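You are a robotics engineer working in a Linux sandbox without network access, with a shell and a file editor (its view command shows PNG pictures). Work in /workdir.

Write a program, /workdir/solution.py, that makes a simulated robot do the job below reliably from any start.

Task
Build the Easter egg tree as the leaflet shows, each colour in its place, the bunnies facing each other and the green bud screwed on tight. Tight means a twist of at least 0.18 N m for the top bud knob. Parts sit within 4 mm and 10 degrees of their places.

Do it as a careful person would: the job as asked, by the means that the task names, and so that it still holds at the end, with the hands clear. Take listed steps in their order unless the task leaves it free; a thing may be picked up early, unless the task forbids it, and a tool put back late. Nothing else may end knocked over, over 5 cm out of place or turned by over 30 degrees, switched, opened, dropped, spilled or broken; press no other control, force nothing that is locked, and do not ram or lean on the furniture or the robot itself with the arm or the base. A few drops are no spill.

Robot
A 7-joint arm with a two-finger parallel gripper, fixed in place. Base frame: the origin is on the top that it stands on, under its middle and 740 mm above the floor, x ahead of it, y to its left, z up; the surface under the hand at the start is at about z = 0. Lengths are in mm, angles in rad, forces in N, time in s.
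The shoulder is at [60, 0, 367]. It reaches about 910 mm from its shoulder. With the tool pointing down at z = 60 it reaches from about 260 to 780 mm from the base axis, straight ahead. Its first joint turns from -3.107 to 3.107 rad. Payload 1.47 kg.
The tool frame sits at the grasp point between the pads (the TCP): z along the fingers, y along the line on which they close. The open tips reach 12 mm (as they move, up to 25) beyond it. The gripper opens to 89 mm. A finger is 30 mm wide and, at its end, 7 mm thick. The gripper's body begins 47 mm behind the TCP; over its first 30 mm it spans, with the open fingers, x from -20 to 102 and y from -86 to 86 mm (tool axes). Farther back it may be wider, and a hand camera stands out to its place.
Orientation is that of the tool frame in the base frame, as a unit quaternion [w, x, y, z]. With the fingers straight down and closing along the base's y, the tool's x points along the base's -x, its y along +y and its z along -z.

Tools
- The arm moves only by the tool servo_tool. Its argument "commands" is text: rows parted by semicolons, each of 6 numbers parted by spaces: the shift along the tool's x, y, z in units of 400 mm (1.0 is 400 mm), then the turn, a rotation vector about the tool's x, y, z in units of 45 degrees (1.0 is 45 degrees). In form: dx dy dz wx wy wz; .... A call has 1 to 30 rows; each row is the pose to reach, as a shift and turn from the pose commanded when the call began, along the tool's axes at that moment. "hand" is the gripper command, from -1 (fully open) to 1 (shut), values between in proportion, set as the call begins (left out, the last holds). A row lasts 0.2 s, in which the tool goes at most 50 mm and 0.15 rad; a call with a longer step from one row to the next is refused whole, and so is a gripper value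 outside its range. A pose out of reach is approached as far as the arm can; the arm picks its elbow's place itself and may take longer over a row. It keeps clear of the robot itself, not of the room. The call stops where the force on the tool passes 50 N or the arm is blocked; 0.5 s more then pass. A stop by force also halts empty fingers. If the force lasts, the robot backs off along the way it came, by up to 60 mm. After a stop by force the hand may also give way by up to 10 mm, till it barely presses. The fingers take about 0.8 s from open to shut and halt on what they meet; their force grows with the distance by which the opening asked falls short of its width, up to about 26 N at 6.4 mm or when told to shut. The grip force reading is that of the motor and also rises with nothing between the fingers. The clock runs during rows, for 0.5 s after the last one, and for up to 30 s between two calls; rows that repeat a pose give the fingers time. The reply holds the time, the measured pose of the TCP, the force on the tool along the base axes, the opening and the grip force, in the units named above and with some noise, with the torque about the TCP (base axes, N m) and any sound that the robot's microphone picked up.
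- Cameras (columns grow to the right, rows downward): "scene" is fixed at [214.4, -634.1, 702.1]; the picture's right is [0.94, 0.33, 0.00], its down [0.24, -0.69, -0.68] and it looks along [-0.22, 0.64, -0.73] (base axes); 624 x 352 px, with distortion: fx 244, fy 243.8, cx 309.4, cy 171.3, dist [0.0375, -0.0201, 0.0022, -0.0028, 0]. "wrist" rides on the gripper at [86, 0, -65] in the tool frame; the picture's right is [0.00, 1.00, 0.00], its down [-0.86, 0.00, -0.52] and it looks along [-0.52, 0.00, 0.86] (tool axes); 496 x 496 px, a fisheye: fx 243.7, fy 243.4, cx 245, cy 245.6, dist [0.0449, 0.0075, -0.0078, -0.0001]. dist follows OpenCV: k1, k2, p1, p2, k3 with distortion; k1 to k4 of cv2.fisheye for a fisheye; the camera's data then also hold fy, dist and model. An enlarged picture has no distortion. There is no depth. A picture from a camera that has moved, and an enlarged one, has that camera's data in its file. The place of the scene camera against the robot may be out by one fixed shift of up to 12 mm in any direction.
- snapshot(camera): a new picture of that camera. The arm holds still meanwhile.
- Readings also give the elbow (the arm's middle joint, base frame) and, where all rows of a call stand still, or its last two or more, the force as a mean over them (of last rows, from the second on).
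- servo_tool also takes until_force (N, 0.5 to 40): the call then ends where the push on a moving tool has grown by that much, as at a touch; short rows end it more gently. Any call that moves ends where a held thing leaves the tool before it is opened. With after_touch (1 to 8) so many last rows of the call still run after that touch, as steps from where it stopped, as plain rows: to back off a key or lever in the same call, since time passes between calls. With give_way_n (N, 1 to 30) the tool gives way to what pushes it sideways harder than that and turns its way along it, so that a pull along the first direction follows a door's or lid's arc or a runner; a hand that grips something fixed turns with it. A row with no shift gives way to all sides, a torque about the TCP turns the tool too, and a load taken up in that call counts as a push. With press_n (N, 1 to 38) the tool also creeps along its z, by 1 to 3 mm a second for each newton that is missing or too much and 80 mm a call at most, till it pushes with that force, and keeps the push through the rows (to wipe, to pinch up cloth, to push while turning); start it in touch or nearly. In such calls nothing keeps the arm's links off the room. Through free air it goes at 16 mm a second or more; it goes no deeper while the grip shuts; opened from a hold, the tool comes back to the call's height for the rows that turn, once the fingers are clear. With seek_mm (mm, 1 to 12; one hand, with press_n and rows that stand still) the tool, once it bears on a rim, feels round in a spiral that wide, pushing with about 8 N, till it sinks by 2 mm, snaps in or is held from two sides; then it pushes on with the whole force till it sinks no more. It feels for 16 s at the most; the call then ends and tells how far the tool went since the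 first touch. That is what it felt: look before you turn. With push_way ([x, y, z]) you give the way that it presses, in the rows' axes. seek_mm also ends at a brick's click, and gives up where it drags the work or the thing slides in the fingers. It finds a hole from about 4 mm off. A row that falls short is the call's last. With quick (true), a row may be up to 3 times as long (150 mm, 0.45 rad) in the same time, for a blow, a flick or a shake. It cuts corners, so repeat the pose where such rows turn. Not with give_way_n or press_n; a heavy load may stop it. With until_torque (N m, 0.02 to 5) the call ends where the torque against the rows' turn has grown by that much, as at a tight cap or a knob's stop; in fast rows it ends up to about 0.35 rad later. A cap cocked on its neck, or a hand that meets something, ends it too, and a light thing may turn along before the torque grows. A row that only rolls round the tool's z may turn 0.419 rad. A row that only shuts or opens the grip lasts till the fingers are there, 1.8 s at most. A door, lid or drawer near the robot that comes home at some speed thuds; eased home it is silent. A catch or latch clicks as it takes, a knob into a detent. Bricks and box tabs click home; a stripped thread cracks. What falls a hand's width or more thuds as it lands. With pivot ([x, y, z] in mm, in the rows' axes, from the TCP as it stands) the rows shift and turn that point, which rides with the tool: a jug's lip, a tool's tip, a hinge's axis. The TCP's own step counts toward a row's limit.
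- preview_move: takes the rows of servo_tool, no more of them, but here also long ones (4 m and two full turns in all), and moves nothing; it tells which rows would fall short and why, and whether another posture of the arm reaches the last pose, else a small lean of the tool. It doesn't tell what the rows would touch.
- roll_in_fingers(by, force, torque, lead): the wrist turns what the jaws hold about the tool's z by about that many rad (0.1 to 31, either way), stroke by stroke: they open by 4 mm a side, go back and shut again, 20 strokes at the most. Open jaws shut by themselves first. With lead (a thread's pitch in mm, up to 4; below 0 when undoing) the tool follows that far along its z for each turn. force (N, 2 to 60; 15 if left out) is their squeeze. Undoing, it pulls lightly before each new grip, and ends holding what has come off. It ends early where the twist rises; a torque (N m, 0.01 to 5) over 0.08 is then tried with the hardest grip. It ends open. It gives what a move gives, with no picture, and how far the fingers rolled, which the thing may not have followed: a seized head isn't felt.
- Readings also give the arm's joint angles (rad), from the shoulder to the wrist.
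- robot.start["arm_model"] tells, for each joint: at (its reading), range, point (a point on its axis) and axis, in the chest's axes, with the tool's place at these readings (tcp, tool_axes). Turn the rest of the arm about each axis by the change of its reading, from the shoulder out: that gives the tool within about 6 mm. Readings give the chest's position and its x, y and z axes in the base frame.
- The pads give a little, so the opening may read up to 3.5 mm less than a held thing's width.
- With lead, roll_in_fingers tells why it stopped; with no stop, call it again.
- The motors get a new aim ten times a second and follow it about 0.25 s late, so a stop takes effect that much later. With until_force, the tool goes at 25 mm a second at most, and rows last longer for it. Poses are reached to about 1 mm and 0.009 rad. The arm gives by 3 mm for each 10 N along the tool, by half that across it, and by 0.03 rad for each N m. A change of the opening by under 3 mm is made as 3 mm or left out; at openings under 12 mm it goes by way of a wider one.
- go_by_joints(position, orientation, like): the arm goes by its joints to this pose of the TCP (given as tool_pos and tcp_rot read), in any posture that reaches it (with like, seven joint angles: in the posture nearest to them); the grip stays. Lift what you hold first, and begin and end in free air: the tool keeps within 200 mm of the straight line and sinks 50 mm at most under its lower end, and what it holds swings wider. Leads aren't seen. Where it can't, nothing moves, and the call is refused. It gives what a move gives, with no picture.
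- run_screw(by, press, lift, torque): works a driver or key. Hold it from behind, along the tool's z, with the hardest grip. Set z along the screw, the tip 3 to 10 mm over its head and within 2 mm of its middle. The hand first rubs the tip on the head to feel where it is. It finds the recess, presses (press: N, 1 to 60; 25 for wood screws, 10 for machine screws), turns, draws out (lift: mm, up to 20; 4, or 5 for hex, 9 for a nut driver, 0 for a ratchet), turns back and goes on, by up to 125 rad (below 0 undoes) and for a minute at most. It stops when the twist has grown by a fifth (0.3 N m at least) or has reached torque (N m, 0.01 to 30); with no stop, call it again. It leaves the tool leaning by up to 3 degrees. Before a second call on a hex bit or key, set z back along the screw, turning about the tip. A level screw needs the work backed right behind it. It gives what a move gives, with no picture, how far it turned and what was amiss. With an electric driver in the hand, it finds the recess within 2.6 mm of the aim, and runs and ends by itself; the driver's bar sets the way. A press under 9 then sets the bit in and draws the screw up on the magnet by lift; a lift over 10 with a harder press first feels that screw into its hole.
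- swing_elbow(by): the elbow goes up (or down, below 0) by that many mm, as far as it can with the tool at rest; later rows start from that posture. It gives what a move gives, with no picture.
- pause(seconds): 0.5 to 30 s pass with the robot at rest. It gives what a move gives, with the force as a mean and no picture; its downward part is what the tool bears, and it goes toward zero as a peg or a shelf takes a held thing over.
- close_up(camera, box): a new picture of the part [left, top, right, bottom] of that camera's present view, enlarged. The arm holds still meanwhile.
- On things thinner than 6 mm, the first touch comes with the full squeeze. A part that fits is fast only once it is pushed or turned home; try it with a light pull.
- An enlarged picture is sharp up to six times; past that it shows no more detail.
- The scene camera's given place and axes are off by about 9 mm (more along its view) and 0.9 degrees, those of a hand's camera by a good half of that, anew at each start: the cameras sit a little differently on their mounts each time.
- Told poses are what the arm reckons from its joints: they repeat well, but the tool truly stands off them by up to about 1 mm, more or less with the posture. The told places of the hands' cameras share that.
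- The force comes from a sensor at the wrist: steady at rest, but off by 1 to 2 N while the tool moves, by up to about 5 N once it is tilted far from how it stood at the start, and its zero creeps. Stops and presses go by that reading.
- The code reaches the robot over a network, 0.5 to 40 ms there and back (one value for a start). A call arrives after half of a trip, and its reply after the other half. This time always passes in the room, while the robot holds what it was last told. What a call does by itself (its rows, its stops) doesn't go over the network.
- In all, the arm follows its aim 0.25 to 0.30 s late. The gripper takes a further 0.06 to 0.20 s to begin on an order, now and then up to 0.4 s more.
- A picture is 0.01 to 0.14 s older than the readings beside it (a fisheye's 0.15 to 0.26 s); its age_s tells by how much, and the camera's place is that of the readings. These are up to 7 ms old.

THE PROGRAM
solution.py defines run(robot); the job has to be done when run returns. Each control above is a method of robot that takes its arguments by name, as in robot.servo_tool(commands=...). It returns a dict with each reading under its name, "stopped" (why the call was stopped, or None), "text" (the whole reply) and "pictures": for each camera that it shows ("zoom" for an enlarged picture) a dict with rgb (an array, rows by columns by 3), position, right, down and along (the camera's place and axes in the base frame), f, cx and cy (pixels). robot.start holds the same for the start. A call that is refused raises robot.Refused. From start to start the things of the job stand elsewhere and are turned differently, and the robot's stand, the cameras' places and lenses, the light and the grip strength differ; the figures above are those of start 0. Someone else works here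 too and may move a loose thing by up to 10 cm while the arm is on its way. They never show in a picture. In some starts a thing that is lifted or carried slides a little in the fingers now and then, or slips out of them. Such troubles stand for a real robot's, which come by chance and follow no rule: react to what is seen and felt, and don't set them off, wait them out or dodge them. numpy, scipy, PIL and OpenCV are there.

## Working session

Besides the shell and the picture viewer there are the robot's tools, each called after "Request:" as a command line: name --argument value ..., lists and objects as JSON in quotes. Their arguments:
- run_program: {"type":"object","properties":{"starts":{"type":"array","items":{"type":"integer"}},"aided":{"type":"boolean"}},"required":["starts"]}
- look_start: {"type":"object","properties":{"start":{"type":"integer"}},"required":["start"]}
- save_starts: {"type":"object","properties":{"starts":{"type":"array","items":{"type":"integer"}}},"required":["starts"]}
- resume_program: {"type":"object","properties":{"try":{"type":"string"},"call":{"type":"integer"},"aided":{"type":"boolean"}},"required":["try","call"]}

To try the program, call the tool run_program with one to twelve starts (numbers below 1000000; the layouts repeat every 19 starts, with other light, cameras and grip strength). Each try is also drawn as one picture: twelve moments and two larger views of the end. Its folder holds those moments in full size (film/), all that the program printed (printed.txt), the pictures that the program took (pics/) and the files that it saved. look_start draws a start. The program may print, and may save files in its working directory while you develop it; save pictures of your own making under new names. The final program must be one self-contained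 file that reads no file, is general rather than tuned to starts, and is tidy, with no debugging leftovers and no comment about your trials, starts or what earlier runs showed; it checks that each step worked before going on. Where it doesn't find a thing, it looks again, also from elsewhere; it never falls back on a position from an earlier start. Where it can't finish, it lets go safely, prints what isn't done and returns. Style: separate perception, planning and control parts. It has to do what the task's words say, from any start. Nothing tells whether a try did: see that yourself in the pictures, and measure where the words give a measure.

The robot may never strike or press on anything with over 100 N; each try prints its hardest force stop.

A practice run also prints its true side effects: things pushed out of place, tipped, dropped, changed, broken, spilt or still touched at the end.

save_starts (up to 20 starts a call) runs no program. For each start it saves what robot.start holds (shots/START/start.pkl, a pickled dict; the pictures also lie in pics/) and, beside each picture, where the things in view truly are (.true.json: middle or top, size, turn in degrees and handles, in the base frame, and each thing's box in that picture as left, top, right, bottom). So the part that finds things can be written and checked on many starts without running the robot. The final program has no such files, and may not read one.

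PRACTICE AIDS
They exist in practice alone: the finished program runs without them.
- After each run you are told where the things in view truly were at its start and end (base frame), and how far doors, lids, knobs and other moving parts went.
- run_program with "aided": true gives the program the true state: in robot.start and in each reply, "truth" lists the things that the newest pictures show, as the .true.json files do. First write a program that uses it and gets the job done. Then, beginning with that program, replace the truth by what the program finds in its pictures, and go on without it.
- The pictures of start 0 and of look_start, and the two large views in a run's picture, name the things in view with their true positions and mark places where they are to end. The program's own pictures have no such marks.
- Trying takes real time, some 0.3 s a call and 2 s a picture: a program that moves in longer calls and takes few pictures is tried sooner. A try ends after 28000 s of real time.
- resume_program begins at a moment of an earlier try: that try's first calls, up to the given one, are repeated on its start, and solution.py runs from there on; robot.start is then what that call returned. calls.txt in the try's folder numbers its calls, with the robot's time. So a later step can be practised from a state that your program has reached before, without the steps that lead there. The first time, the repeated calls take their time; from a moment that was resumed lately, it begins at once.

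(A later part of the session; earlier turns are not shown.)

```bash
cd /workdir && sed -n 295,435p src/c_perception.py
```

```text
    cv2.fillConvexPoly(canvas, np.round(hull * 16).astype(np.int32), value, cv2.LINE_8, 4)


def ground_grid(centre, cells, cell):
    """Points on a level square that reaches so many cells each way from centre; rows run along y."""
    y, x = np.mgrid[-cells:cells + 1, -cells:cells + 1] * cell
    return np.dstack([x, y, 0 * x]) + centre


class Evidence:
    """The colours in a view, less the pixels that lie beyond the table or that known things account for."""

    def __init__(self, view, known=(), table=None):
        self.view = view
        self.camera = view.tool @ view.camera.mount
        self.shares = view.colours
        self.colour, self.colour_share, self.plan_pixels = None, None, None
        pixels = np.dstack(np.meshgrid(*map(np.arange, view.size)))
        self.telling = view.contains(pixels, 1).astype(np.float32)
        if table:
            edge = rectangle(*(2 * table.half - 24))
            self.telling *= self.silhouette([prism(edge, -0.1, 0)], view.sees(Thing(None, table.frame)))
        for thing in view.hand:
            self.cover(thing, 5)
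        for thing in known:
            self.cover(thing)

    def silhouette(self, solids, frame):
        mask = np.zeros(self.telling.shape, np.uint8)
        for solid in solids:
            ends = apply(frame, solid.outline(inv(frame)[:3, 3]))
            points = np.linspace(ends[:, 0], ends[:, 1], 2 + int(solid.radius / 6)).reshape(-1, 3)
            points[:, 2] = points[:, 2].clip(min=3)
            if (points[:, 2] > 3).any():
                paint(mask, self.view.pixels(points), 1)
        return mask

    def cover(self, thing, grow=2):
        mask = self.silhouette(thing.kind.solids, self.view.sees(thing))
        self.telling[cv2.dilate(mask, np.ones((2 * grow + 1,) * 2, np.uint8)) > 0] = 0

    def share(self, colour):
        """How likely each pixel is to show a thing of that colour; the bore of a brown sleeve looks dark."""
        if colour != self.colour:
            self.colour, self.colour_share = colour, share_of(self.shares, colour, colour == "brown").astype(np.float32)
        return self.colour_share

    def verdict(self, colour):
        """Per pixel: 1 where the colour shows, -0.8 where the bare table does, -0.4 elsewhere."""
        return 1.4 * self.share(colour) - 0.4 - 0.4 * self.shares[..., COLOUR_INDEX["wood"]]

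    def pixels(self, points):
        local = apply(inv(self.camera), points)
        return np.where(local[..., 2:] > 10, self.view.pixels(local), -9).astype(np.float32)

    def read(self, image, pixels):
        """The image's values at the pixels, and whether they tell anything."""
        telling = sample(self.telling, pixels)
        return sample(image, pixels) * telling, telling

    def sharpness(self, point):
        """Pixels for each mm at a point of the base frame; 0 where the view tells nothing near it."""
        pixels = self.pixels(ground_grid(point, 2, 10))
        telling = sample(self.telling, pixels)
        if not telling[1:4, 1:4].any() or pixels.min() == -9:
            return 0.0
        area = abs(np.linalg.det([pixels[2, 3] - pixels[2, 2], pixels[3, 2] - pixels[2, 2]]))
        return np.sqrt(area) / 10 * telling.mean()


PLAN = ground_grid((300, 0, 14), 230, 4)


def overhead_map(evidence, colour):
    """The share of a colour over the whole workplace, just above the table, as the mean of all views."""
    shares = weights = 0
    for each in evidence:
        if each.plan_pixels is None:
            each.plan_pixels = each.pixels(PLAN)
        share, telling = each.read(each.share(colour), each.plan_pixels)
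        weight = (each.view.picture["f"] / 250) ** 2
        shares, weights = shares + weight * share, weights + weight * telling
    return shares / np.maximum(weights, 0.9)


@dataclass(eq=False)
class Match:
    """A pose at which a kind explains so many square mm of colour, a share fill of its silhouette."""

    kind: Kind
    pose: np.ndarray
    area: float
    fill: float


def matches(evidence, kind, site, radius, cell):
    """The best place within radius of site for each attitude and turn of a kind, the best of all first."""
    site = np.asarray(site, float)
    ranked = sorted(((each.sharpness(site + [0, 0, 10]), i) for i, each in enumerate(evidence)), reverse=True)
    chosen = [(evidence[i], sharpness) for sharpness, i in ranked[:6] if sharpness > 0.05]
    if not chosen:
        return []
    colours = [kind.colour, *LOOKALIKES.get(kind.colour, [])]
    solids = [solid for solid in kind.solids if solid.colour in colours]
    play = int(np.ceil(radius / cell))
    half = int((kind.radius + min(np.ptp(np.vstack([s.points for s in solids])[:, 2]), 90) + 8) / cell)
    grid = ground_grid(site, half + play, cell)
    patches = [each.read(each.verdict(kind.colour), each.pixels(grid)) for each, _ in chosen]
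    weights = np.array([sharpness for _, sharpness in chosen]) ** 2
    weights /= weights.sum()

    def attempt(attitude, angle):
        rest = pose(site) @ turn("z", angle) @ kind.resting(attitude)
        clouds = [apply(rest, solid.points) - site for solid in solids]
        score, shadows = 0, []
        for (each, _), (verdict, _), weight in zip(chosen, patches, weights):
            eye, shadow = each.camera[:3, 3] - site, np.zeros((2 * half + 1,) * 2, np.float32)
            for cloud in clouds:
                stretch = eye[2] / np.maximum(eye[2] - cloud[:, 2:], 5)
                paint(shadow, (eye[:2] + (cloud[:, :2] - eye[:2]) * stretch) / cell + half, 1)
            x, y, w, h = cv2.boundingRect(shadow.astype(np.uint8))
            if w:
                window = verdict[y:y + h + 2 * play, x:x + w + 2 * play].astype(np.float32)
                score = score + weight * cv2.matchTemplate(window, shadow[y:y + h, x:x + w], cv2.TM_CCORR)
            shadows.append(shadow)
        row, col = np.unravel_index(np.argmax(score), (2 * play + 1,) * 2)
        seen = sum(weight * (shadow * telling[row:row + 2 * half + 1, col:col + 2 * half + 1]).sum()
                   for shadow, (_, telling), weight in zip(shadows, patches, weights))
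        return Match(kind, shift((col - play) * cell, (row - play) * cell) @ rest,
                     np.max(score) * cell**2, np.max(score) / max(seen, 1))

    step = 7.5 if kind.radius > 60 else 20
    found = []
    for attitude in [UPRIGHT, *kind.lying]:
        period = (kind.period or step) if attitude is UPRIGHT else 360
        tried = {angle: attempt(attitude, angle) for angle in np.arange(0, period, step)}
        best = max(tried, key=lambda angle: tried[angle].area)
        for centre in {best, (best + 180) % 360} & set(tried):
            finer = [attempt(attitude, centre + k * step / 3) for k in (-1, 1) if len(tried) > 1]
            found.append(max([tried[centre], *finer], key=lambda match: match.area))
    return sorted(found, key=lambda match: -match.area)
```

```bash
cd /workdir && cat src/d_planning.py
```

```text
# ======================================================================================
# Planning
# ======================================================================================

# ---- The arm ------------------------------------------------------------------------------------

UP = np.array([0.0, 0.0, 1.0])
DOWN = pose(rotation=np.diag([1.0, -1.0, -1.0]))
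SHOULDER = np.array([60.0, 0.0, 367.0])
UPPER_ARM, FOREARM, WRIST_TO_TOOL = np.array([[52.5, 0, 293], [-77.5, 0, 342.5], [-76, 0, 247]])
JOINT_LIMITS = np.array([[-3.05, -2.02, -3.05, -0.05, -3.05, -1.65, -3.05], [3.05, 2.05, 3.05, 3.15, 3.05, 3.1, 3.05]])


def from_polar(polar):
    """The tool's pose for (azimuth, radius, height, spin, tilt, roll) about the arm's first axis.

    With no spin the camera is on the far side of the hand; with a tilt above 0 it is raised.
    """
    azimuth, radius, height, spin, tilt, roll = polar
    return (pose(FIRST_AXIS) @ turn("z", azimuth) @ shift(radius, 0, height)
            @ turn("z", spin) @ DOWN @ turn("y", tilt) @ turn("x", roll))


def to_polar(tool):
    offset = tool[:3, 3] - FIRST_AXIS
    azimuth = heading(offset)
    spin, tilt, roll = Rotation.from_matrix((DOWN @ turn("z", -azimuth) @ tool)[:3, :3]).as_euler("ZYX", degrees=True)
    return np.array([azimuth, norm(offset[:2]), offset[2], -spin, tilt, roll])


def polar_line(start, end, step, angle_step):
    """Poses evenly spaced from one polar place to another, without the first."""
    probe = [from_polar(polar) for polar in np.linspace(start, end, 7)]
    moves = np.array([to_vector(inv(a) @ b) for a, b in zip(probe, probe[1:])])
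    count = 6 * max(norm(moves[:, :3], axis=1).max() / step, np.degrees(norm(moves[:, 3:], axis=1).max()) / angle_step)
    return [from_polar(polar) for polar in np.linspace(start, end, int(count) + 2)[1:]]


def joint_turns(axis, angles):
    return Rotation.from_rotvec(np.multiply.outer(angles, np.eye(3)[axis])).as_matrix()


def postures(tool):
    """Joint angles (rad) that put the tool there with the arm off the pole, for a range of angles of the last joint."""
    last = np.linspace(-3, 3, 61)
    wrist = tool[:3, :3] @ np.diag([-1.0, -1.0, 1.0]) @ joint_turns(2, -last)
    reach = tool[:3, 3] - wrist @ WRIST_TO_TOOL - SHOULDER
    line, upper, fore = unit(reach), norm(UPPER_ARM), norm(FOREARM)
    bend = ((reach * reach).sum(1) - upper**2 - fore**2) / (2 * upper * fore)
    elbow = np.arccos(bend.clip(-1, 1)) + np.arctan2(*UPPER_ARM[::2]) - np.arctan2(*FOREARM[::2])
    span = UPPER_ARM + joint_turns(1, elbow) @ FOREARM
    lean = np.arctan2(span[:, 0], span[:, 2])
    along = (line * wrist[:, :, 1]).sum(1)
    across = wrist[:, :, 1] - along[:, None] * line
    swivel = -along / np.tan(elbow - lean) / (norm(across, axis=1) + 1e-9)
    found = []
    for side in (1, -1):
        out = (swivel[:, None] * unit(across)
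               + side * np.sqrt((1 - swivel**2).clip(0))[:, None] * np.cross(line, unit(across)))
        arm = np.stack([out, np.cross(line, out), line], -1) @ joint_turns(1, -lean)
        rest = (arm @ joint_turns(1, elbow)).transpose(0, 2, 1) @ wrist
        spine = np.r_[np.linspace(0 * reach, arm @ UPPER_ARM, 4), np.linspace(arm @ UPPER_ARM, reach, 6)] + SHOULDER
        off_pole = norm(spine[..., :2] - POLE, axis=-1).min(0) > 115
        for sign in (1, -1):
            joints = np.c_[np.arctan2(sign * arm[:, 1, 2], sign * arm[:, 0, 2]), sign * np.arccos(arm[:, 2, 2].clip(-1, 1)),
                           np.arctan2(sign * arm[:, 2, 1], -sign * arm[:, 2, 0]), elbow,
                           np.arctan2(-rest[:, 0, 1], rest[:, 1, 1]), np.arctan2(-rest[:, 2, 0], rest[:, 2, 2]), last]
            found.append(joints[(abs(bend) < 1) & (abs(swivel) < 1) & off_pole])
    joints = np.vstack(found)
    return joints[((joints > JOINT_LIMITS[0]) & (joints < JOINT_LIMITS[1])).all(1)]


def swivel(joints):
    """How far the elbow is swung out of the upright plane, as the joints show it."""
    return np.degrees(np.hypot(joints[..., 2], joints[..., 4] / 2))


def likely_posture(tool):
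    """The posture with the elbow most nearly up, or None if the tool's pose is out of reach."""
    joints = postures(tool)
    joints = joints[abs(wrap(np.degrees(joints[:, 0]) - heading(tool[:3, 3] - FIRST_AXIS))) < 110]
    return joints[swivel(joints).argmin()] if len(joints) else None


def skeleton(joints):
    """The turns of all links, and the places of the elbow and the wrist."""
    turns = list(itertools.accumulate((joint_turns(2 - i % 2, angle) for i, angle in enumerate(joints)), np.matmul))
    elbow = SHOULDER + turns[2] @ UPPER_ARM
    return turns, elbow, elbow + turns[3] @ FOREARM


def tool_at(joints):
    turns, _, wrist = skeleton(joints)
    return pose(wrist + turns[5] @ WRIST_TO_TOOL, turns[6] * [-1, -1, 1])


def link_balls(joints):
    """Balls (x, y, z, radius) along the forearm and the wrist."""
    turns, elbow, wrist = skeleton(joints)
    flange = wrist + turns[5] @ (WRIST_TO_TOOL * [1, 0, 0])
    balls = np.r_[np.linspace([*elbow, 85], [*wrist, 65], 7), np.linspace([*wrist, 65], [*flange, 55], 3)]
    if abs(joints[5]) < 0.35:  # a nearly straight wrist may swing round to any side of the tool
        balls = np.r_[balls, moved_balls(pose(flange, turns[5]), np.c_[circle(76, n=8), np.full((8, 2), [0, 60])])]
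    return balls


# ---- Keeping clear ------------------------------------------------------------------------------


def box_balls(low, high, spacing, radius=0.0):
    """Balls spread over the faces of a box."""
    axes = [np.linspace(a, b, int(np.ceil(abs(b - a) / spacing)) + 1) for a, b in zip(low, high)]
    points = np.stack(np.meshgrid(*axes), -1).reshape(-1, 3)
    points = points[(np.isclose(points, low) | np.isclose(points, high)).any(1)]
    return np.c_[points, np.full(len(points), radius)]


HOUSING_BALLS = np.vstack([
    box_balls((-19, -50, -49), (25, 50, -77), 13, 2), box_balls((-34, -48, -81), (34, 48, -145), 17, 4),
    box_balls((-52, -30, -84), (-36, 30, -114), 15, 3), np.linspace((90, 0, -78, 24), (38, 0, -125, 16), 5),
    np.linspace((0, 0, -165, 46), (0, 0, -250, 46), 4)])
SIGHT_LINE = np.linspace((*CAMERA_MOUNT[:3, 3], 0), (26, 0, -8, 0), 12)


@functools.cache
def finger_balls(gap):
    inner, tip = gap / 2, fingertip(gap)
    knuckle = min(inner + 47, 84)
    bends = [(inner + 12, tip - 30), (inner + 22, tip - 38), (knuckle, tip - 62), (knuckle - 5, tip - 90)]
    link = np.vstack([np.linspace(a, b, 4) for a, b in zip(bends, bends[1:])])
    balls = np.vstack([box_balls((-13.5, inner + 2, tip - 2), (13.5, inner + 5, tip - 44), 6, 2),
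                       box_balls((-14, inner + 11, tip - 22), (14, inner + 11, tip - 44), 9, 2),
                       [(x, y, z, 3) for x in (-16, 0, 16) for y, z in link]])
    return np.r_[balls, balls * [1, -1, 1, 1]]


def part_balls(kind):
    balls = []
    for piece in kind.blocks:
        radius = min(piece.half.min(), 8)
        local = box_balls(radius - piece.half, piece.half - radius, 12, radius)
        balls.append(np.c_[apply(piece.frame, local[:, :3]), local[:, 3]])
    return np.vstack(balls)


def moved_balls(frame, balls):
    return np.c_[apply(frame, balls[:, :3]), balls[:, 3]]


class Obstacles:
    """Distances from balls to some things, and to the walls and furniture that stand round the table."""

    FAR, OPEN_RADIUS = 60.0, 420.0

    def __init__(self, things, table=None):
        blocks = [(thing.pose @ piece.frame, piece) for thing in things for piece in thing.kind.blocks]
        self.table = table
        self.centres = np.array([frame[:3, 3] for frame, _ in blocks])
        self.axes = np.array([frame[:3, :3] for frame, _ in blocks])
        self.halves = np.array([piece.half for _, piece in blocks])
        self.corners = np.array([piece.corner for _, piece in blocks])
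        self.extents = np.einsum("bij,bj->bi", abs(self.axes), self.halves)

    def distances(self, balls):
        points, radii = balls[:, :3], balls[:, 3]
        low, high = (points - radii[:, None]).min(0) - self.FAR, (points + radii[:, None]).max(0) + self.FAR
        near = ((self.centres + self.extents > low) & (self.centres - self.extents < high)).all(1)
        nearest = np.full(len(balls), np.inf)
        if near.any():
            corners = self.corners[near, None]
            out = abs((points - self.centres[near, None]) @ self.axes[near]) - self.halves[near, None]
            x, y, z = out[..., 0] + corners, out[..., 1] + corners, out[..., 2]
            side = np.hypot(x.clip(0), y.clip(0)) + np.maximum(x, y).clip(max=0) - corners
            nearest = (np.hypot(side.clip(0), z.clip(0)) + np.maximum(side, z).clip(max=0)).min(0)
        if self.table:
            within = self.OPEN_RADIUS - norm(points[:, :2] - FIRST_AXIS[:2], axis=1)
            nearest = np.minimum(nearest, np.maximum(self.table.margin(points) - 15, within))
        return np.minimum(nearest - radii, self.FAR)


class Space:
    """The room that the hand and the arm have among the things on the table."""

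    def __init__(self, things, table):
        self.room, self.base = Obstacles(things, table), Obstacles([Thing(ROBOT_BASE, UPRIGHT)])

    def clearance(self, tool, gap, load=None, joints=None):
        """The least distance of the hand, its load (balls in the tool's frame) and the arm from anything."""
        fingers, housing = moved_balls(tool, finger_balls(round(gap))), moved_balls(tool, HOUSING_BALLS)
        hand = np.r_[fingers, housing]
        gaps = [self.room.distances(hand).min(), self.base.distances(hand).min() - 5,
                (housing[:, 2] - housing[:, 3]).min(), (fingers[:, 2] - fingers[:, 3]).min() + 12]
        if load is not None:
            load = moved_balls(tool, load)
            gaps += [self.room.distances(load).min(), self.base.distances(load).min()]
        if joints is not None:
            links = link_balls(joints)
            gaps += [self.room.distances(links).min(), (links[:, 2] - links[:, 3]).min()]
        return min(gaps)

    def effort(self, tools, gap, least=2.0):
        """A cost for working at these poses, from tightness, awkward reach and a blocked view; None if it can't be."""
        spin = abs(to_polar(tools[0])[3])
        if spin > 166:
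            return None
        tightest, strain = Obstacles.FAR, 0.0
        for i, tool in enumerate(tools):
            joints = None
            if i in (0, len(tools) - 1):
                joints = likely_posture(tool) if self.clearance(tool, gap) >= least else None
                if joints is None or swivel(joints) > 75:
                    return None
                bend = joints[5] * np.cos(joints[4])
                strain = max(strain, (swivel(joints) / 28) ** 2 + max(0, 0.9 - joints[3]) * 4 + np.clip(0.25 - bend, 0, 0.3) * 12)
            tightest = min(tightest, self.clearance(tool, gap, joints=joints))
            if tightest < least:
                return None
        sight = self.room.distances(np.vstack([moved_balls(tool, SIGHT_LINE) for tool in tools[-3:]])).min()
        return strain + (spin / 115) ** 4 + max(0, 11 - tightest) ** 2 / 10 + np.clip(14 - sight, 0, 12) / 2

    def free_spots(self, kind, near):
        """Roomy places on the table, within easy reach, where a part of that kind can be put down."""
        spots = np.array([from_polar((azimuth, radius, 0, 0, 0, 0))[:3, 3]
                          for azimuth in range(-110, 111, 5) for radius in range(280, 600, 30)])
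        balls = np.c_[spots + [0, 0, 12], np.full(len(spots), kind.radius + 20)]
        room = np.minimum(self.room.distances(balls), self.room.table.margin(spots) - kind.radius - 60)
        chosen = []
        for i in np.argsort(norm(spots - near, axis=1) / 25 + abs(norm(spots - FIRST_AXIS, axis=1) - 400) / 25 - room):
            if room[i] > 0 and all(norm(spots[i] - other) > 70 for other in chosen) and len(chosen) < 4:
                chosen.append(spots[i])
        return chosen


# ---- Routes -------------------------------------------------------------------------------------


def explore(start, goal, is_clear):
    """A free way between two hemmed-in polar places, or None: random trees grow from both till they meet."""
    chance, scale = np.random.default_rng(0), np.array([5, 1, 1, 1.2, 2.5, 2.5])
    trees = [[[start]], [[goal]]]

    def nearest(tree, place):
        return tree[norm((np.array([path[-1] for path in tree]) - place) * scale, axis=1).argmin()]

    for attempt in range(3000):
        side = attempt % 2
        aim = trees[side][0][0] + chance.normal(0, [40, 120, 150, 50, 20, 0]) * chance.uniform(0.3, 1.3)
        aim[3] = np.clip(aim[3], -170, 170)
        path = nearest(trees[side], aim)
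        path = path + [path[-1] + unit((aim - path[-1]) * scale) / scale * chance.uniform(15, 50)]
        if is_clear(*path[-2:]):
            trees[side].append(path)
            other = nearest(trees[1 - side], path[-1])
            if is_clear(path[-1], other[-1]):
                ahead, places = (path + other[::-1])[::1 - 2 * side], []
                while len(ahead) > 1:
                    ahead = ahead[next((i for i in range(len(ahead) - 1, 1, -1) if is_clear(ahead[0], ahead[i])), 1):]
                    places.append(ahead[0])
                return places
    return None


def routes(space, start, goal, gap, load=None):
    """Collision-free lists of polar places from start to goal, the plain and roomy ones first."""
    ends = [from_polar(start), from_polar(goal)]
    end_room = [min(space.clearance(tool, gap, load, likely_posture(tool)) - 1.5, 5) for tool in ends]
    if likely_posture(ends[1]) is None or end_room[1] < -2:
        return

    @functools.cache
    def room_along(a, b, plenty):
        for tool in polar_line(np.array(a), np.array(b), 14, 4):
            needed = min([plenty] + [room + plenty / 130 * norm(tool[:2, 3] - end[:2, 3]) for room, end in zip(end_room, ends)])
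            joints = likely_posture(tool)
            if joints is None or space.clearance(tool, gap, load, joints) < needed:
                return False
        return True

    def is_clear(a, b, plenty=20):
        return room_along(tuple(a), tuple(b), plenty)

    def raised(polar, height, radii=(0, 1e3)):
        return np.r_[polar[0], np.clip(polar[1], *radii), max(polar[2], height), polar[3:]]

    if is_clear(start, goal):
        yield [goal]
    for height, radii, lift in itertools.product(
            (110, 170, 240, 300, 360, 420), ((240, 650), (330, 450), (340, 350), (430, 450)), (1e3, 40)):
        up, down = ([end, raised(end, min(height, end[2] + lift)), raised(end, height, radii)] for end in (start, goal))
        legs = [(a, b) for a, b in itertools.pairwise(up + down[::-1]) if abs(b - a).max() > 0.01]
        if all(is_clear(*leg) for leg in legs):
            yield [b for _, b in legs]
    for plenty in (18, 12, 7):
        places = explore(start, goal, functools.partial(is_clear, plenty=plenty))
        if places:
            yield places


def unwinding_ways(space, joints, gap, load=None):
    """Chains of postures in free air from a wound-up posture to a plain one, the roomiest first."""
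    azimuth, _, _, spin, _, _ = to_polar(tool_at(joints))
    found = []
    for share, radius, height, fold in itertools.product((1, 0.6, 0.2), (345, 420), (380, 450), (0, 0.3, -0.3)):
        plain = likely_posture(from_polar((share * azimuth, radius, height, np.clip(spin, -120, 120), 0, 0)))
        chain = np.linspace(joints, plain, 21)
        chain[:, 3] += fold * np.sin(np.linspace(0, np.pi, 21))
        room = min(space.clearance(tool_at(posture), gap, load, posture) for posture in chain[2:])
        if room > 10:
            found.append((min(room, 40) + share - abs(fold), chain[4::4]))
    return [chain for _, chain in sorted(found, key=lambda way: -way[0])]


def viewpoint(target, distance, spin, tilt):
    """The pose of the tool from which the camera looks straight at the target."""
    tool = from_polar((heading(target - FIRST_AXIS), 0, 0, spin, tilt, 0))
    tool[:3, 3] = target - tool[:3, :3] @ apply(CAMERA_MOUNT, (0, 0, distance))
    return tool


# ---- Grasps -------------------------------------------------------------------------------------

HOVER = 65.0  # how far from a part the hand stops to look at it


@dataclass(eq=False)
class Hold:
    """A place to hold a part: its middle, how low fingers may come, the turn of the closing line from y,
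    and where on the pads it is best held: across them, and back from the fingertips."""

    point: tuple
    width: float
    floor: float
    turn: float = 0.0
    cost: float = 0.0
    pad_x: float = 0.0
    pad_depth: float = 12.0


def holds(kind):
    if kind in EGGS.values():
        return [Hold((0, 0, 16.5), 32.2, 2.5)]
    if kind is TULIP:
        return [Hold((0, 0, 23.7), 32, SOCKET_DEPTH + 2.5)]
    if kind is BUD:
        return [Hold((0, 0, 27), 31.2, 3, pad_depth=19)]
    if kind is SHORT_SLEEVE:
        return [Hold((0, 0, 15), 28, 2)]
    if kind is LONG_SLEEVE:
        return [Hold((0, 0, 30), 28, 3), Hold((0, 0, 38), 28, 3, cost=0.4, pad_x=-6)]
    if kind in (WHITE_BUNNY, BROWN_BUNNY):
        return [Hold((3, 0, 36), 14, SOCKET_DEPTH + 3), Hold((4.7, 0, 66), 19.7, 53, turn=90, cost=6)]
    length = np.ptp(kind.points[:, 0])
    return [Hold((x, 0, 7.5), 28, 1.8, cost=abs(x) / 40) for x in (0, 25, 40, 55, 70, 85) if x < length / 2 - 20]


def pad_point(hold, rooms):
    """Where on the pad the hold goes: well inside it, with the fingers off the ground. rooms: (tilt, height) pairs."""
    tip = fingertip(hold.width)
    options = sorted(itertools.product((0, -3, 3, -6, 6, -9, 9, -11, 11), (19, 15, 12, 10, 8, 6.5, 5, 4)),
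                     key=lambda option: (option[0] - hold.pad_x) ** 2 / 2 + (hold.pad_depth - option[1]) ** 2)
    for x, depth in options:
        slopes = [(np.sin(np.radians(tilt)), np.cos(np.radians(tilt)), room) for tilt, room in rooms]
        if all((depth - 2) * cos + 13.5 * abs(sin) + x * sin + 2 <= room for sin, cos, room in slopes):
            return x, tip - depth
    return None


@dataclass(eq=False)
class Transfer:
    """A way to move a part: the tool's pose in the part's frame, the poses of the part, and the way in and out."""

    cost: float
    part: Thing
    hold: Hold
    grasp: np.ndarray
    start: np.ndarray
    goal: np.ndarray
    way_out: np.ndarray
    opening: float


def same_poses(kind, frame):
    """The poses in which a part of that kind looks the same; a round part that lies keeps its y level."""
    period = kind.period or (15 if frame[2, 2] > 0.9 else 360)
    return [frame @ turn("z", angle) for angle in np.arange(0, 360, period)]


def waiting_poses(kind, spot, seat=None):
    """Upright poses on a spot; with a seat, those that are turned to the arm about as the seat is."""
    if not kind.period:
        return same_poses(kind, pose(spot))
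    if seat is None:
        return [pose(spot) @ turn("z", angle) for angle in range(0, 360, 20)]
    angle = heading(seat[:2, 0]) - heading(seat[:3, 3] - FIRST_AXIS) + heading(spot - FIRST_AXIS)
    return [frame for play in (0, -25, 25) for frame in same_poses(kind, pose(spot) @ turn("z", angle + play))]


def resting_places(space, held, near, gap):
    """Poses on the table in which the held part can be put down as it is held, the best first."""
    kind, found = held.kind, []
    for spot, attitude in itertools.product(space.free_spots(kind, near), [UPRIGHT, *kind.lying]):
        rest = kind.resting(attitude)
        if attitude is not UPRIGHT and not kind.period:
            rest = rest @ turn("z", 90 - heading(inv(held.pose)[:2, 1]))
        for angle in range(0, 360, 30):
            goal = pose(spot) @ turn("z", angle) @ rest
            tool = goal @ inv(held.pose)
            effort = space.effort([tool, shift(0, 0, 50) @ tool], gap + 10) if tool[2, 2] < -0.15 else None
            if effort is not None and moved_balls(tool, finger_balls(round(gap)))[:, 2].min() > 2:
                found.append((effort + 20 * (attitude is not UPRIGHT), goal))
    return [goal for _, goal in sorted(found, key=lambda option: option[0])[:4]]


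def transfers(space, part, goals, rise, straight=False):
    """All ways to take a part and lower it by rise onto one of the goals, the best first.

    With straight, the tool's axis has to be the part's axis.
    """
    kind, itself, found = part.kind, Obstacles([part]), []
    tilts = [0] if straight else range(-45, 76, 10) if not part.upright else (-45, -40, -35, -25, -12, 0, 12, 25, 38, 50, 62)
    flips = (0,) if part.upright and not kind.period else (0, 180)
    for hold, flip, tilt in itertools.product(holds(kind), flips, tilts):
        aim = shift(*hold.point) @ turn("z", hold.turn + flip) @ DOWN @ turn("y", tilt)
        starts = [start for start in same_poses(kind, part.pose) if abs((start @ aim)[2, 1]) < 0.2]
        if not starts:
            continue
        first = starts[0] @ aim
        first_tilt = np.degrees(np.arctan2(first[2, 0], -first[2, 2]))
        ground = apply(part.pose, kind.points)[:, 2].min()
        pad = pad_point(hold, [(tilt, hold.point[2] - hold.floor), (first_tilt, first[2, 3] - ground - 1.8)])
        if pad is None or not -50 < first_tilt < 80:
            continue
        grasp = aim @ shift(-pad[0], 0, -pad[1])
        if itself.distances(moved_balls(starts[0] @ grasp, HOUSING_BALLS)).min() < 3:
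            continue
        heights = np.linspace(0, rise, int(rise / 20) + 2)
        places = [(space.effort([shift(0, 0, h) @ goal @ grasp for h in heights], hold.width + 8), goal) for goal in goals]
        places = sorted((place for place in places if place[0] is not None), key=lambda place: place[0])
        picks = sorted(ways_in(space, starts, grasp, hold.width), key=lambda pick: pick[0]) if places else []
        own = hold.cost + (tilt / 35) ** 2 + (fingertip(hold.width) - pad[1] < 6) * 0.5
        found += [Transfer(own + pick[0] + place[0], part, hold, grasp, pick[1], place[1], *pick[2:])
                  for pick in picks[:3] for place in places[:3]]
    return sorted(found, key=lambda transfer: transfer.cost)


def ways_in(space, starts, grasp, width):
    """For each pose of the part that can be taken: (cost, that pose, the way out, the fingers' opening)."""
    for start in starts:
        tool = start @ grasp
        overhung = space.base.distances(np.array([[*start[:2, 3], 86, 0]]))[0] < 45
        for extra, cost in ((13, 0), (7, 1.5)):
            way = unit(UP - tool[:3, 2] * (4 if overhung else 0.5))
            effort = space.effort([pose(way * d) @ tool for d in (0, 15, 35, HOVER)], width + extra)
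            if effort is not None:
                yield effort + cost, start, way, width + extra
                break
```

```bash
cd /workdir && cat src/e_control.py
```

```text
# ======================================================================================
# Control
# ======================================================================================


class Trouble(Exception):
    """A move or a check went otherwise than planned."""


class Arm:
    """Moves the hand and takes its pictures. tool is the hand's pose, in the frame that the pictures are told in."""

    ROWS_A_CALL = 20

    def __init__(self, robot):
        self.robot, self.camera = robot, Camera()
        self.offset, self.held, self.grip_gap = np.zeros(3), None, 0.0
        self.read(robot.start)
        self.lens = self.wide_view().picture

    def read(self, reply):
        w, x, y, z = reply["tcp_rot"]
        self.told = np.array(reply["tool_pos"], float)
        self.tool = pose(self.told + self.offset, Rotation.from_quat([x, y, z, w]).as_matrix())
        self.joints = np.array(reply["joint angles"], float)
        self.gap, self.force, self.torque = reply["finger_gap"], np.array(reply["contact_force"]), np.array(reply["ft_torque"])
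        return reply

    @property
    def polar(self):
        polar, winding = to_polar(self.tool), np.degrees(self.joints[6] + self.joints[4] * np.cos(self.joints[5]))
        polar[3] = wrap(polar[3] + winding) - winding
        return polar

    @property
    def load(self):
        return moved_balls(self.held.pose, part_balls(self.held.kind)) if self.held else None

    # ---- Pictures -------------------------------------------------------------------------------

    def note_view(self, picture):
        view = View(self.camera, picture, self.gap, self.held)
        self.tool, self.offset = view.tool, view.tool[:3, 3] - self.told
        return view

    def wide_view(self):
        return self.note_view(self.robot.snapshot(camera="wrist")["pictures"]["wrist"])

    def enlarged_view(self, centre, half):
        size = np.array(self.lens["rgb"].shape[1::-1])
        centre = np.clip(centre, half + 1, size - half - 1)
        box = [int(value) for value in np.r_[centre - half, centre + half]]
        return self.note_view(self.robot.close_up(camera="wrist", box=box)["pictures"]["zoom"])

    def view_of(self, points, margin=6):
        """An enlarged view that takes in these points of the base frame."""
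        local = apply(inv(self.tool @ self.camera.mount), points)
        pixels = project(self.lens, np.vstack([local + sign * margin * axis for sign in (-1, 1) for axis in np.eye(3)[:2]]))
        return self.enlarged_view((pixels.min(0) + pixels.max(0)) / 2, np.clip(np.ptp(pixels, axis=0).max() / 2, 42, 120))

    # ---- Moves ----------------------------------------------------------------------------------

    @staticmethod
    def rows(moves):
        vectors = np.array([to_vector(move) for move in moves])
        for last, this in itertools.pairwise(vectors[:, 3:]):
            if norm(this - last) > np.pi:  # past half a turn, the turn goes on the same way
                this -= 2 * np.pi * unit(this)
        return ";".join(" ".join(f"{value:.6f}" for value in row) for row in vectors / np.repeat([400, np.pi / 4], 3))

    def command(self, name, **arguments):
        """Calls one of the robot's moving controls; returns why it was stopped, if it was."""
        try:
            reply = self.read(getattr(self.robot, name)(**arguments))
        except self.robot.Refused as refusal:
            raise Trouble(f"a move was refused: {refusal}") from refusal
        if self.held and (self.gap < self.grip_gap - 5 or "left the tool" in (reply["stopped"] or "")):
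            lost, self.held = self.held, None
            raise Trouble(f"the {lost.kind.name} has slipped out of the hand")
        return reply["stopped"]

    def servo(self, moves, **options):
        """Runs moves that are given in the tool's frame."""
        return self.command("servo_tool", commands=self.rows(moves), **options)

    def follow(self, tools, **options):
        """Goes through poses in free air and comes to rest at the last."""
        for first in range(0, len(tools), self.ROWS_A_CALL):
            part = tools[first:first + self.ROWS_A_CALL]
            stopped = self.servo([inv(self.tool) @ tool for tool in part + part[-1:] * 2], **options)
            if stopped:
                raise Trouble(f"a move was stopped: {stopped}")
            if norm(self.tool[:3, 3] - part[-1][:3, 3]) > 6:
                raise Trouble("a move fell short")

    def line_to(self, tool, step=12.0, **options):
        change = to_vector(inv(self.tool) @ tool)
        count = int(max(norm(change[:3]) / step, norm(change[3:]) / 0.06)) + 1
        self.follow([self.tool @ from_vector(change * (i + 1) / count) for i in range(count)], **options)

    def settle_at(self, tool):
        """Goes the short way to a pose. The arm ignores tiny steps, so each correction is a small hop."""
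        self.line_to(tool, 6)
        for _ in range(3):
            miss = to_vector(inv(tool) @ self.tool)
            if norm(self.tool[:2, 3] - tool[:2, 3]) > 0.25 or np.degrees(norm(miss[3:])) > 0.3:
                self.follow([shift(0, 0, 2.5) @ tool, tool])

    def raise_elbow(self):
        """The elbow drifts as the arm moves; this brings it back to where the planner expects it."""
        plain = likely_posture(self.tool)
        drop = 0 if plain is None else skeleton(plain)[1][2] - skeleton(self.joints)[1][2]
        if drop > 20:
            self.command("swing_elbow", by=float(drop))

    def can_follow(self, places, then=()):
        """Whether the arm can go through these polar places and then through those poses."""
        tools = [tool for a, b in itertools.pairwise([self.polar, *places]) for tool in polar_line(a, b, 160, 40)]
        try:
            reply = self.robot.preview_move(commands=self.rows([inv(self.tool) @ tool for tool in [*tools, *then]]))
        except self.robot.Refused:
            return False
        return "would fall short" not in reply

    def try_sweep(self, places, then=()):
        """Goes through polar places if they, and after them the poses of then, are in reach; returns whether it did."""
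        possible = self.can_follow(places, then)
        if possible:
            legs = [polar_line(a, b, 32, 7) for a, b in itertools.pairwise([self.polar, *places])]
            tools = [tool for leg in legs for tool in leg + leg[-1:]]
            for first in range(0, len(tools), self.ROWS_A_CALL):
                self.follow(tools[first:first + self.ROWS_A_CALL])
                self.raise_elbow()
        return possible

    def take_route(self, space, goal, then=()):
        """Goes to a polar place on a free route; returns whether it did."""
        options = routes(space, self.polar, goal, self.gap, self.load)
        return any(self.try_sweep(places, then) for places in itertools.islice(options, 6))

    def unwind(self, space):
        """Rises into free air and, if the arm has wound itself up, takes it by its joints to a plain posture."""
        azimuth, radius, _, spin, tilt, _ = self.polar
        hubs = [(azimuth, np.clip(radius, 345, 400), 380, spin, np.clip(tilt, -10, 31), 0),
                (azimuth, 400, 340, np.clip(spin, -120, 120), 0, 0), (azimuth, 450, 330, spin, tilt, 0),
                (0.7 * azimuth, 400, 380, spin / 2, tilt / 2, 0)]
        if not any(self.take_route(space, np.array(hub)) for hub in hubs) and self.tool[2, 3] < 280:
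            raise Trouble("there is no way up")
        for attempt in range(4):
            if abs(self.joints[[2, 4]]).max() < 1.3:
                return
            with contextlib.suppress(Trouble):
                for chain in unwinding_ways(space, self.joints, self.gap, self.load)[attempt:attempt + 1]:
                    for joints in chain:
                        tool = tool_at(joints)
                        x, y, z, w = Rotation.from_matrix(tool[:3, :3]).as_quat()
                        self.command("go_by_joints", position=tool[:3, 3].tolist(), orientation=[w, x, y, z], like=joints.tolist())

    def try_travel(self, space, tool, then=()):
        """Goes to a pose on a free route, if need be unwinding the wrist on the way; returns whether it did."""
        if abs(self.joints[4]) < 2.3 and self.take_route(space, to_polar(tool), then):
            return True
        self.unwind(space)
        return self.take_route(space, to_polar(tool), then)

    def travel(self, space, tool, then=()):
        if not self.try_travel(space, tool, then):
            raise Trouble("there is no free route")

    def feel(self, way, steps, force, **options):
        """Goes along a way of the base frame in these steps till something resists; returns whether it did."""
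        along = self.tool[:3, :3].T @ way
        for first in range(0, len(steps), 28):
            distances = np.cumsum(steps[first:first + 28])
            if self.servo([pose(along * distance) for distance in distances], until_force=force, **options):
                return True
        return False

    def twist(self):
        """Grips hard, turns on a little about the tool's axis and opens again; returns the torque that held against it."""
        gap, readings = self.gap, []
        for _ in range(3):
            self.servo([UPRIGHT] * 2)
            readings.append(self.torque @ self.tool[:3, 2])
        self.set_gap(0)
        for _ in range(8):
            self.servo([turn("z", 1.5)])
            readings.append(self.torque @ self.tool[:3, 2])
        self.set_gap(gap)
        return np.mean(readings[:3]) - np.mean(readings[-5:])

    @contextlib.contextmanager
    def way_back(self):
        """If what follows goes wrong, the hand comes straight back to where it is now."""
        tool, gap = self.tool, self.gap
        try:
            yield
        except Trouble:
            if not self.held:
                self.set_gap(max(gap, self.gap))
            self.line_to(tool, 5)
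            raise

    def set_gap(self, gap):
        self.servo([UPRIGHT] * 3, hand=float(np.clip(1 - 2 * gap / WIDEST_GAP, -1, 1)))
```

```bash
cd /workdir && cat src/f_job.py
```

```text
# ======================================================================================
# The job
# ======================================================================================

SURVEY_RINGS = ((350, 400, 90, 31), (420, 330, -90, 31), (380, 330, 0, 10), (350, 380, 120, 50))  # radius, height, spin, tilt
STAND_TOUR = ((0, 31, 45), (80, 58, 30), (90, 5, 15), (0, 0, 15), (-90, 5, 15), (-80, 58, 15))  # spin, tilt and gap
PECKS = [*circle(0.9, n=6), *circle(1.8, n=10)]


def require(condition, complaint):
    if not condition:
        raise Trouble(complaint)


class Job:
    """Looks, takes each part, seats it and checks it, in the order of the leaflet."""

    SETBACKS_IN_A_ROW, SETBACKS_IN_ALL = 8, 30

    def __init__(self, robot):
        self.arm, self.scene, self.steps = Arm(robot), Scene(), leaflet_steps()
        self.setbacks, self.chance = 0, np.random.default_rng(0)
        self.doubtful, self.bud_is_tight = [], False

    def space(self, without=None):
        return Space(self.scene.things(without), self.scene.table)

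    def missing(self):
        return [step for step in self.steps if step not in self.scene.built]

    # ---- Looking round --------------------------------------------------------------------------

    def survey(self, radius, height, spin, tilt):
        """Views of the whole workplace, from a ring high above it."""
        arm, views = self.arm, []
        azimuth, reach, _, *attitude = arm.polar
        if not self.scene.stand:
            arm.try_sweep([np.r_[azimuth, reach, height, attitude], np.r_[azimuth, radius, height, attitude]])
        if not arm.held:
            arm.set_gap(WIDEST_GAP)
        stops = [(-105, -90)] * (spin > 0) + [(azimuth, spin) for azimuth in np.linspace(-116, 100, 10)]
        for azimuth, spin in stops[::-1 if azimuth > 0 else 1]:
            place = np.array([azimuth, radius, height, spin, tilt, 0])
            if arm.try_travel(self.space(), from_polar(place)) if self.scene.stand else arm.try_sweep([place]):
                views += [arm.wide_view(), arm.enlarged_view((160, 215), 90), arm.enlarged_view((330, 215), 90)]
        require(views, "there is no place to look from")
        return views

    def tour(self, points):
        """Goes round the stand; at each stop, gives a wide view and one of these points of the stand's frame."""
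        arm, frame = self.arm, self.scene.stand.pose
        for spin, tilt, gap in STAND_TOUR:
            if arm.try_travel(self.space(), viewpoint(apply(frame, (0, 0, 70)), 340, spin, tilt)):
                arm.set_gap(gap)
                yield [arm.wide_view(), arm.view_of(apply(frame, points))]

    def calibrate(self):
        arm, stand_views, finger_views = self.arm, [], []
        for views in self.tour(STAND.points):
            stand_views += views
            if arm.polar[4] > 20:
                tips = [(x, side * (arm.gap / 2 + 7), 8) for x in (-15, 15) for side in (-1, 1)]
                finger_views.append(arm.view_of(apply(arm.tool, tips)))
        require(len(stand_views) >= 6 and self.scene.calibrate(stand_views, finger_views), "the camera could not be calibrated")
        arm.camera.calibrated = True

    def look_round(self):
        """Finds the stand, what is built on it and the parts that are still needed."""
        arm, scene, held = self.arm, self.scene, self.arm.held
        views = self.survey(*SURVEY_RINGS[0])
        if self.setbacks > 1 and scene.stand:
            views += self.survey(*SURVEY_RINGS[1 + self.setbacks % 3])
        wood = wood_colour([view.image for view in views if not view.wide])
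        if wood is not None and not arm.camera.calibrated:
            arm.camera.wood = wood
        require(scene.find_fixtures(views), "the stand or the leaflet is not to be seen")
        if not arm.camera.calibrated:
            self.calibrate()
        self.doubtful = scene.doubts(views)
        kinds = [step.kind for step in self.missing() + self.doubtful]
        if held:
            kinds.remove(held.kind)
        scene.find_loose(views, kinds)
        for step in self.doubtful:
            at_large = [part.kind for part in scene.loose + [held] * bool(held)].count(step.kind)
            if at_large > [other.kind for other in self.missing()].count(step.kind):
                del scene.built[step]

    def close_views(self, kind, frame):
        """Views of a part that is near the hand; of a branch, the middle is enlarged."""
        if kind in BRANCHES:
            return [self.arm.wide_view(), self.arm.view_of(apply(frame, kind.points.clip(-22, 22)))]
        return [self.arm.view_of(apply(frame, kind.points))]

    # ---- Taking and carrying --------------------------------------------------------------------

    def choose(self, options):
        """The cheapest of the transfers that the arm can really reach, or None; after setbacks, others get a turn."""
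        self.arm.unwind(self.space())
        for option in sorted(options, key=lambda option: option.cost + self.chance.uniform(0, 2 * self.setbacks))[:25]:
            ends = [to_polar(end @ option.grasp) for end in (option.start, option.goal)]
            if all(self.arm.can_follow([end + [0, 0, 100, 0, 0, 0], end]) for end in ends):
                return option
        return None

    def take(self, transfer):
        """Looks closely at the part, grips it and lifts it."""
        arm, scene, part, hold = self.arm, self.scene, transfer.part, transfer.hold
        name, part.pose = part.kind.name, transfer.start
        arm.set_gap(transfer.opening)
        grasp = part.pose @ transfer.grasp
        arm.travel(self.space(), pose(transfer.way_out * HOVER) @ grasp, then=[grasp])
        views = [arm.wide_view(), arm.view_of(apply(part.pose, part.kind.points))]
        require(scene.locate(part, views, 6).support() > 0.5, f"the {name} is not where it was")
        require(self.setbacks or not scene.intruded(views[0], part.centre), f"something new lies near the {name}")
        grasp = part.pose @ transfer.grasp
        require(self.space(part).clearance(grasp, arm.gap) > 0.5, f"there is no room round the {name}")
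        with arm.way_back():
            arm.settle_at(pose(transfer.way_out * HOVER * 0.8) @ grasp)
            arm.line_to(grasp, 5, until_force=4)
            views += self.close_views(part.kind, part.pose)
            require(scene.locate(part, views, 1).support(views[-1:]) > 0.5, f"the {name} has moved")
            in_hand = inv(arm.tool) @ part.pose
            arm.set_gap(hold.width - 8)
            require(abs(arm.gap - hold.width + 1.5) < 3.5, f"the {name} is not between the fingers")
        scene.loose.remove(part)
        arm.held = Thing(part.kind, shift(0, -apply(in_hand, hold.point)[1], 0) @ in_hand, True)
        arm.grip_gap = arm.gap
        arm.line_to(pose(transfer.way_out * HOVER * 0.6) @ arm.tool, 5)
        self.check_grip(play=0.25)

    def check_grip(self, views=None, play=0.02):
        """Finds how the part sits in the hand."""
        arm, held = self.arm, self.arm.held
        views = views or self.close_views(held.kind, arm.tool @ held.pose)
        require(self.scene.track_held(held, views, play) > 0.4, f"the {held.kind.name} has shifted in the hand")

    def carry(self, goal, rise):
        """Brings the held part to a place that is rise above goal."""
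        tool = goal @ inv(self.arm.held.pose)
        self.arm.travel(self.space(), shift(0, 0, rise) @ tool, then=[tool])

    def let_go(self, rise):
        """Opens the hand a little and lifts it clear."""
        self.arm.set_gap(self.arm.gap + 10 * bool(self.arm.held))
        self.arm.held = None
        self.arm.line_to(shift(0, 0, rise) @ self.arm.tool, 8)

    def put_down(self, goal):
        """Sets the held part down on the table."""
        arm, held = self.arm, self.arm.held
        self.carry(goal, 40)
        with contextlib.suppress(Trouble):
            self.check_grip()
        require(self.setbacks > 2 or not self.scene.intruded(arm.wide_view(), goal[:3, 3]), "the spot is not free")
        with arm.way_back():
            arm.line_to(shift(0, 0, 20) @ goal @ inv(held.pose), 6, until_force=4)
            require(arm.feel(-UP, [2.0] * 7 + [1.0] * 20, 2.5), "the table was not felt")
        self.scene.loose.append(Thing(held.kind, goal))
        self.let_go(50)

    def free_hand(self):
        """Puts down what is in the hand, if anything, on a roomy spot."""
        arm, held = self.arm, self.arm.held
        if held:
            goals = resting_places(self.space(), held, arm.tool[:3, 3], arm.gap)
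            require(goals, f"there is no room for the {held.kind.name}")
            self.put_down(goals[max(self.setbacks - 1, 0) % len(goals)])

    def set_aside(self, part, seat=None):
        """Stands a part upright on a roomy spot, turned to the arm as it is to be at seat; returns whether it could."""
        space = self.space(part)
        for spot in space.free_spots(part.kind, part.centre):
            transfer = self.choose(transfers(space, part, waiting_poses(part.kind, spot, seat), 40))
            if transfer:
                self.take(transfer)
                self.put_down(transfer.goal)
                return True
        return False

    # ---- Seating --------------------------------------------------------------------------------

    def line_up(self, step, symmetry):
        """Looks closely at the held part and its place, and brings the one just over the other."""
        arm, scene, held, views = self.arm, self.scene, self.arm.held, []

        def over(height, aside=0):
            return scene.seat(step) @ shift(0, 0, step.depth + height) @ symmetry @ inv(held.pose) @ shift(0, aside, 0)

        # A branch hides the post from the camera, so the post is looked at from both sides.
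        for station in ((15, 45), (15, -45)) if held.kind in BRANCHES else ((30, 0), (9, 0)):
            if not station[1] or self.space().clearance(over(*station), arm.gap, arm.load) > 5:
                arm.line_to(over(*station), 8)
                mouth = apply(scene.seat(step), [(x, y, step.depth + z) for x, y in circle(18, n=6) for z in (-25, 0)])
                part = apply(arm.tool @ held.pose, held.kind.points.clip(-22, [22, 22, 80]))
                views += [arm.wide_view(), arm.view_of(np.r_[mouth, part])]
                self.check_grip(views[-2:])
                require(scene.track_stand(views, 2) > 0.4, "the stand is not where it was")
                require(not step.support or scene.track_branch(step.support, views) > 0.4, "the branch is not where it was")
                require(min(self.space().clearance(over(height), arm.gap) for height in np.arange(-step.depth, 10, 10)) > 0,
                        f"the {held.kind.name} sits too badly in the hand")
        arm.line_to(over(9), 8)
        arm.settle_at(over(3))

    def insert(self, step):
        """Lowers the held part home by feel; where it meets a rim, it tries again a little to each side."""
        arm, seat = self.arm, self.scene.seat(step)
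        up, aligned, pecks = seat[:3, 2], arm.tool, iter(PECKS)
        # A branch rocks on the post, so an egg is home only once its end is no higher than level.
        home = min(seat[2, 3], (self.scene.stand.pose @ step.seat)[2, 3]) + THREAD_LENGTH * (step.kind is BUD)
        last_rim = seat[2, 3] + step.depth if not step.on_post or step.kind is BUD else POST_TOP

        def level():
            return (arm.tool @ arm.held.pose)[2, 3]

        force = 3
        while force < 12:
            levels = [level()]
            while levels[-1] > home - 3:
                levels.append(levels[-1] - (4 if home + 9 < levels[-1] < last_rim - 6 else 1.2))
            arm.feel(-up, -np.diff(levels), force)
            if level() < home + 1.8:
                return
            if level() < last_rim - 3.5 or force < 5:
                force += 2
            else:
                peck = next(pecks, None)
                require(peck is not None, f"the {step.kind.name} found no way in")
                lifted = pose(up * 2.5) @ arm.tool
                arm.follow([lifted, pose(up * (lifted[2, 3] - aligned[2, 3]) + [*peck, 0]) @ aligned])
        raise Trouble(f"the {step.kind.name} is stuck on its way home")

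    def tighten(self, upright):
        """Screws the bud down from the pose upright of the hand, and measures how tight it is."""
        arm = self.arm
        arm.held, miss = None, to_vector(inv(upright) @ arm.tool)
        if norm(miss[:2]) > 1.2 or abs(miss[2]) > 4 or np.degrees(norm(miss[3:5])) > 2:
            arm.set_gap(arm.gap + 10)
            arm.settle_at(upright)
        for _ in range(4):
            if arm.command("roll_in_fingers", by=20, force=15, torque=TIGHT_TORQUE, lead=THREAD_LEAD):
                break
        for _ in range(3):
            arm.command("roll_in_fingers", by=1.5, force=60, torque=2 * TIGHT_TORQUE)
            if arm.twist() > 1.1 * TIGHT_TORQUE:
                return True
        return False

    def seat(self, step, transfer):
        """Lines the held part up with its place, lowers it by feel, lets go of it and looks at it."""
        arm, scene = self.arm, self.scene
        symmetry = inv(scene.seat(step)) @ transfer.goal
        self.carry(transfer.goal, step.depth + 30)
        with arm.way_back():
            self.line_up(step, symmetry)
            with arm.way_back():
                self.insert(step)
        scene.built[step] = Thing(step.kind, scene.seat(step))
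        if step.kind is BUD:
            self.bud_is_tight = self.tighten(scene.seat(step) @ shift(0, 0, THREAD_LENGTH) @ symmetry @ transfer.grasp)
        self.let_go(step.depth + 30 if step.on_post else 45)
        views = [arm.wide_view(), arm.view_of(apply(scene.seat(step), step.kind.points))]
        if step.support:
            scene.track_branch(step.support, views)
        require(scene.sits(step, views) is not False, f"the {step.kind.name} does not sit at its place")

    # ---- The whole ------------------------------------------------------------------------------

    def make_way(self, parts, seat):
        """Puts one of the parts where it is easier to take, or else moves one of their neighbours away."""
        neighbours = [(norm(other.centre - part.centre) - other.kind.radius - part.kind.radius, other)
                      for part in parts for other in self.scene.loose if other not in parts]
        neighbours = [other for distance, other in sorted(neighbours, key=lambda pair: pair[0]) if distance < 90]
        return any(self.set_aside(part, seat) for part in parts) or any(self.set_aside(other) for other in neighbours)

    def build(self, step):
        name, seat = step.kind.name, self.scene.seat(step)
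        for _ in range(4):
            parts = [part for part in self.scene.loose if part.kind is step.kind]
            require(parts, f"no {name} is to be seen")
            transfer = self.choose([option for part in parts for option in transfers(
                self.space(part), part, same_poses(step.kind, seat), step.depth + 30, step.kind is BUD)])
            if transfer:
                self.take(transfer)
                self.seat(step, transfer)
                return
            require(self.make_way(parts, seat), f"no {name} can be taken")
        raise Trouble(f"there is no way to bring the {name} to its place")

    def inspect(self):
        """Looks at the finished tree from all round."""
        corners = [(x, y, z) for x in (-130, 130) for y in (-70, 110) for z in (0, 200)]
        views = [view for views in self.tour(corners) for view in views]
        require(views and self.scene.track_stand(views, 3) > 0.4, "the tree is not where it was")
        self.doubtful = self.scene.doubts(views)
        require(not self.doubtful, "not seen at their places: " + ", ".join(step.kind.name for step in self.doubtful))

    def work(self):
        with contextlib.suppress(Trouble):
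            self.free_hand()
        self.look_round()
        self.free_hand()
        while self.missing():
            self.build(self.missing()[0])
            self.setbacks = 0
        self.inspect()

    def finish(self):
        """Leaves the hand empty and high above the table, and tells what is not done."""
        with contextlib.suppress(Trouble):
            self.free_hand()
            if self.scene.stand:
                self.arm.unwind(self.space())
        undone = [step.kind.name for step in self.steps if step in self.missing() + self.doubtful]
        undone += ["tightening the bud"] * (not self.bud_is_tight)
        print("Not done: " + ", ".join(undone) if undone else "The tree is built and the bud is tight.")

    def run(self):
        for _ in range(self.SETBACKS_IN_ALL):
            try:
                self.work()
                break
            except Trouble as trouble:
                print(f"Setback: {trouble}.")
                self.setbacks += 1
                if self.setbacks == self.SETBACKS_IN_A_ROW:
                    break
        self.finish()


def run(robot):
    Job(robot).run()
```

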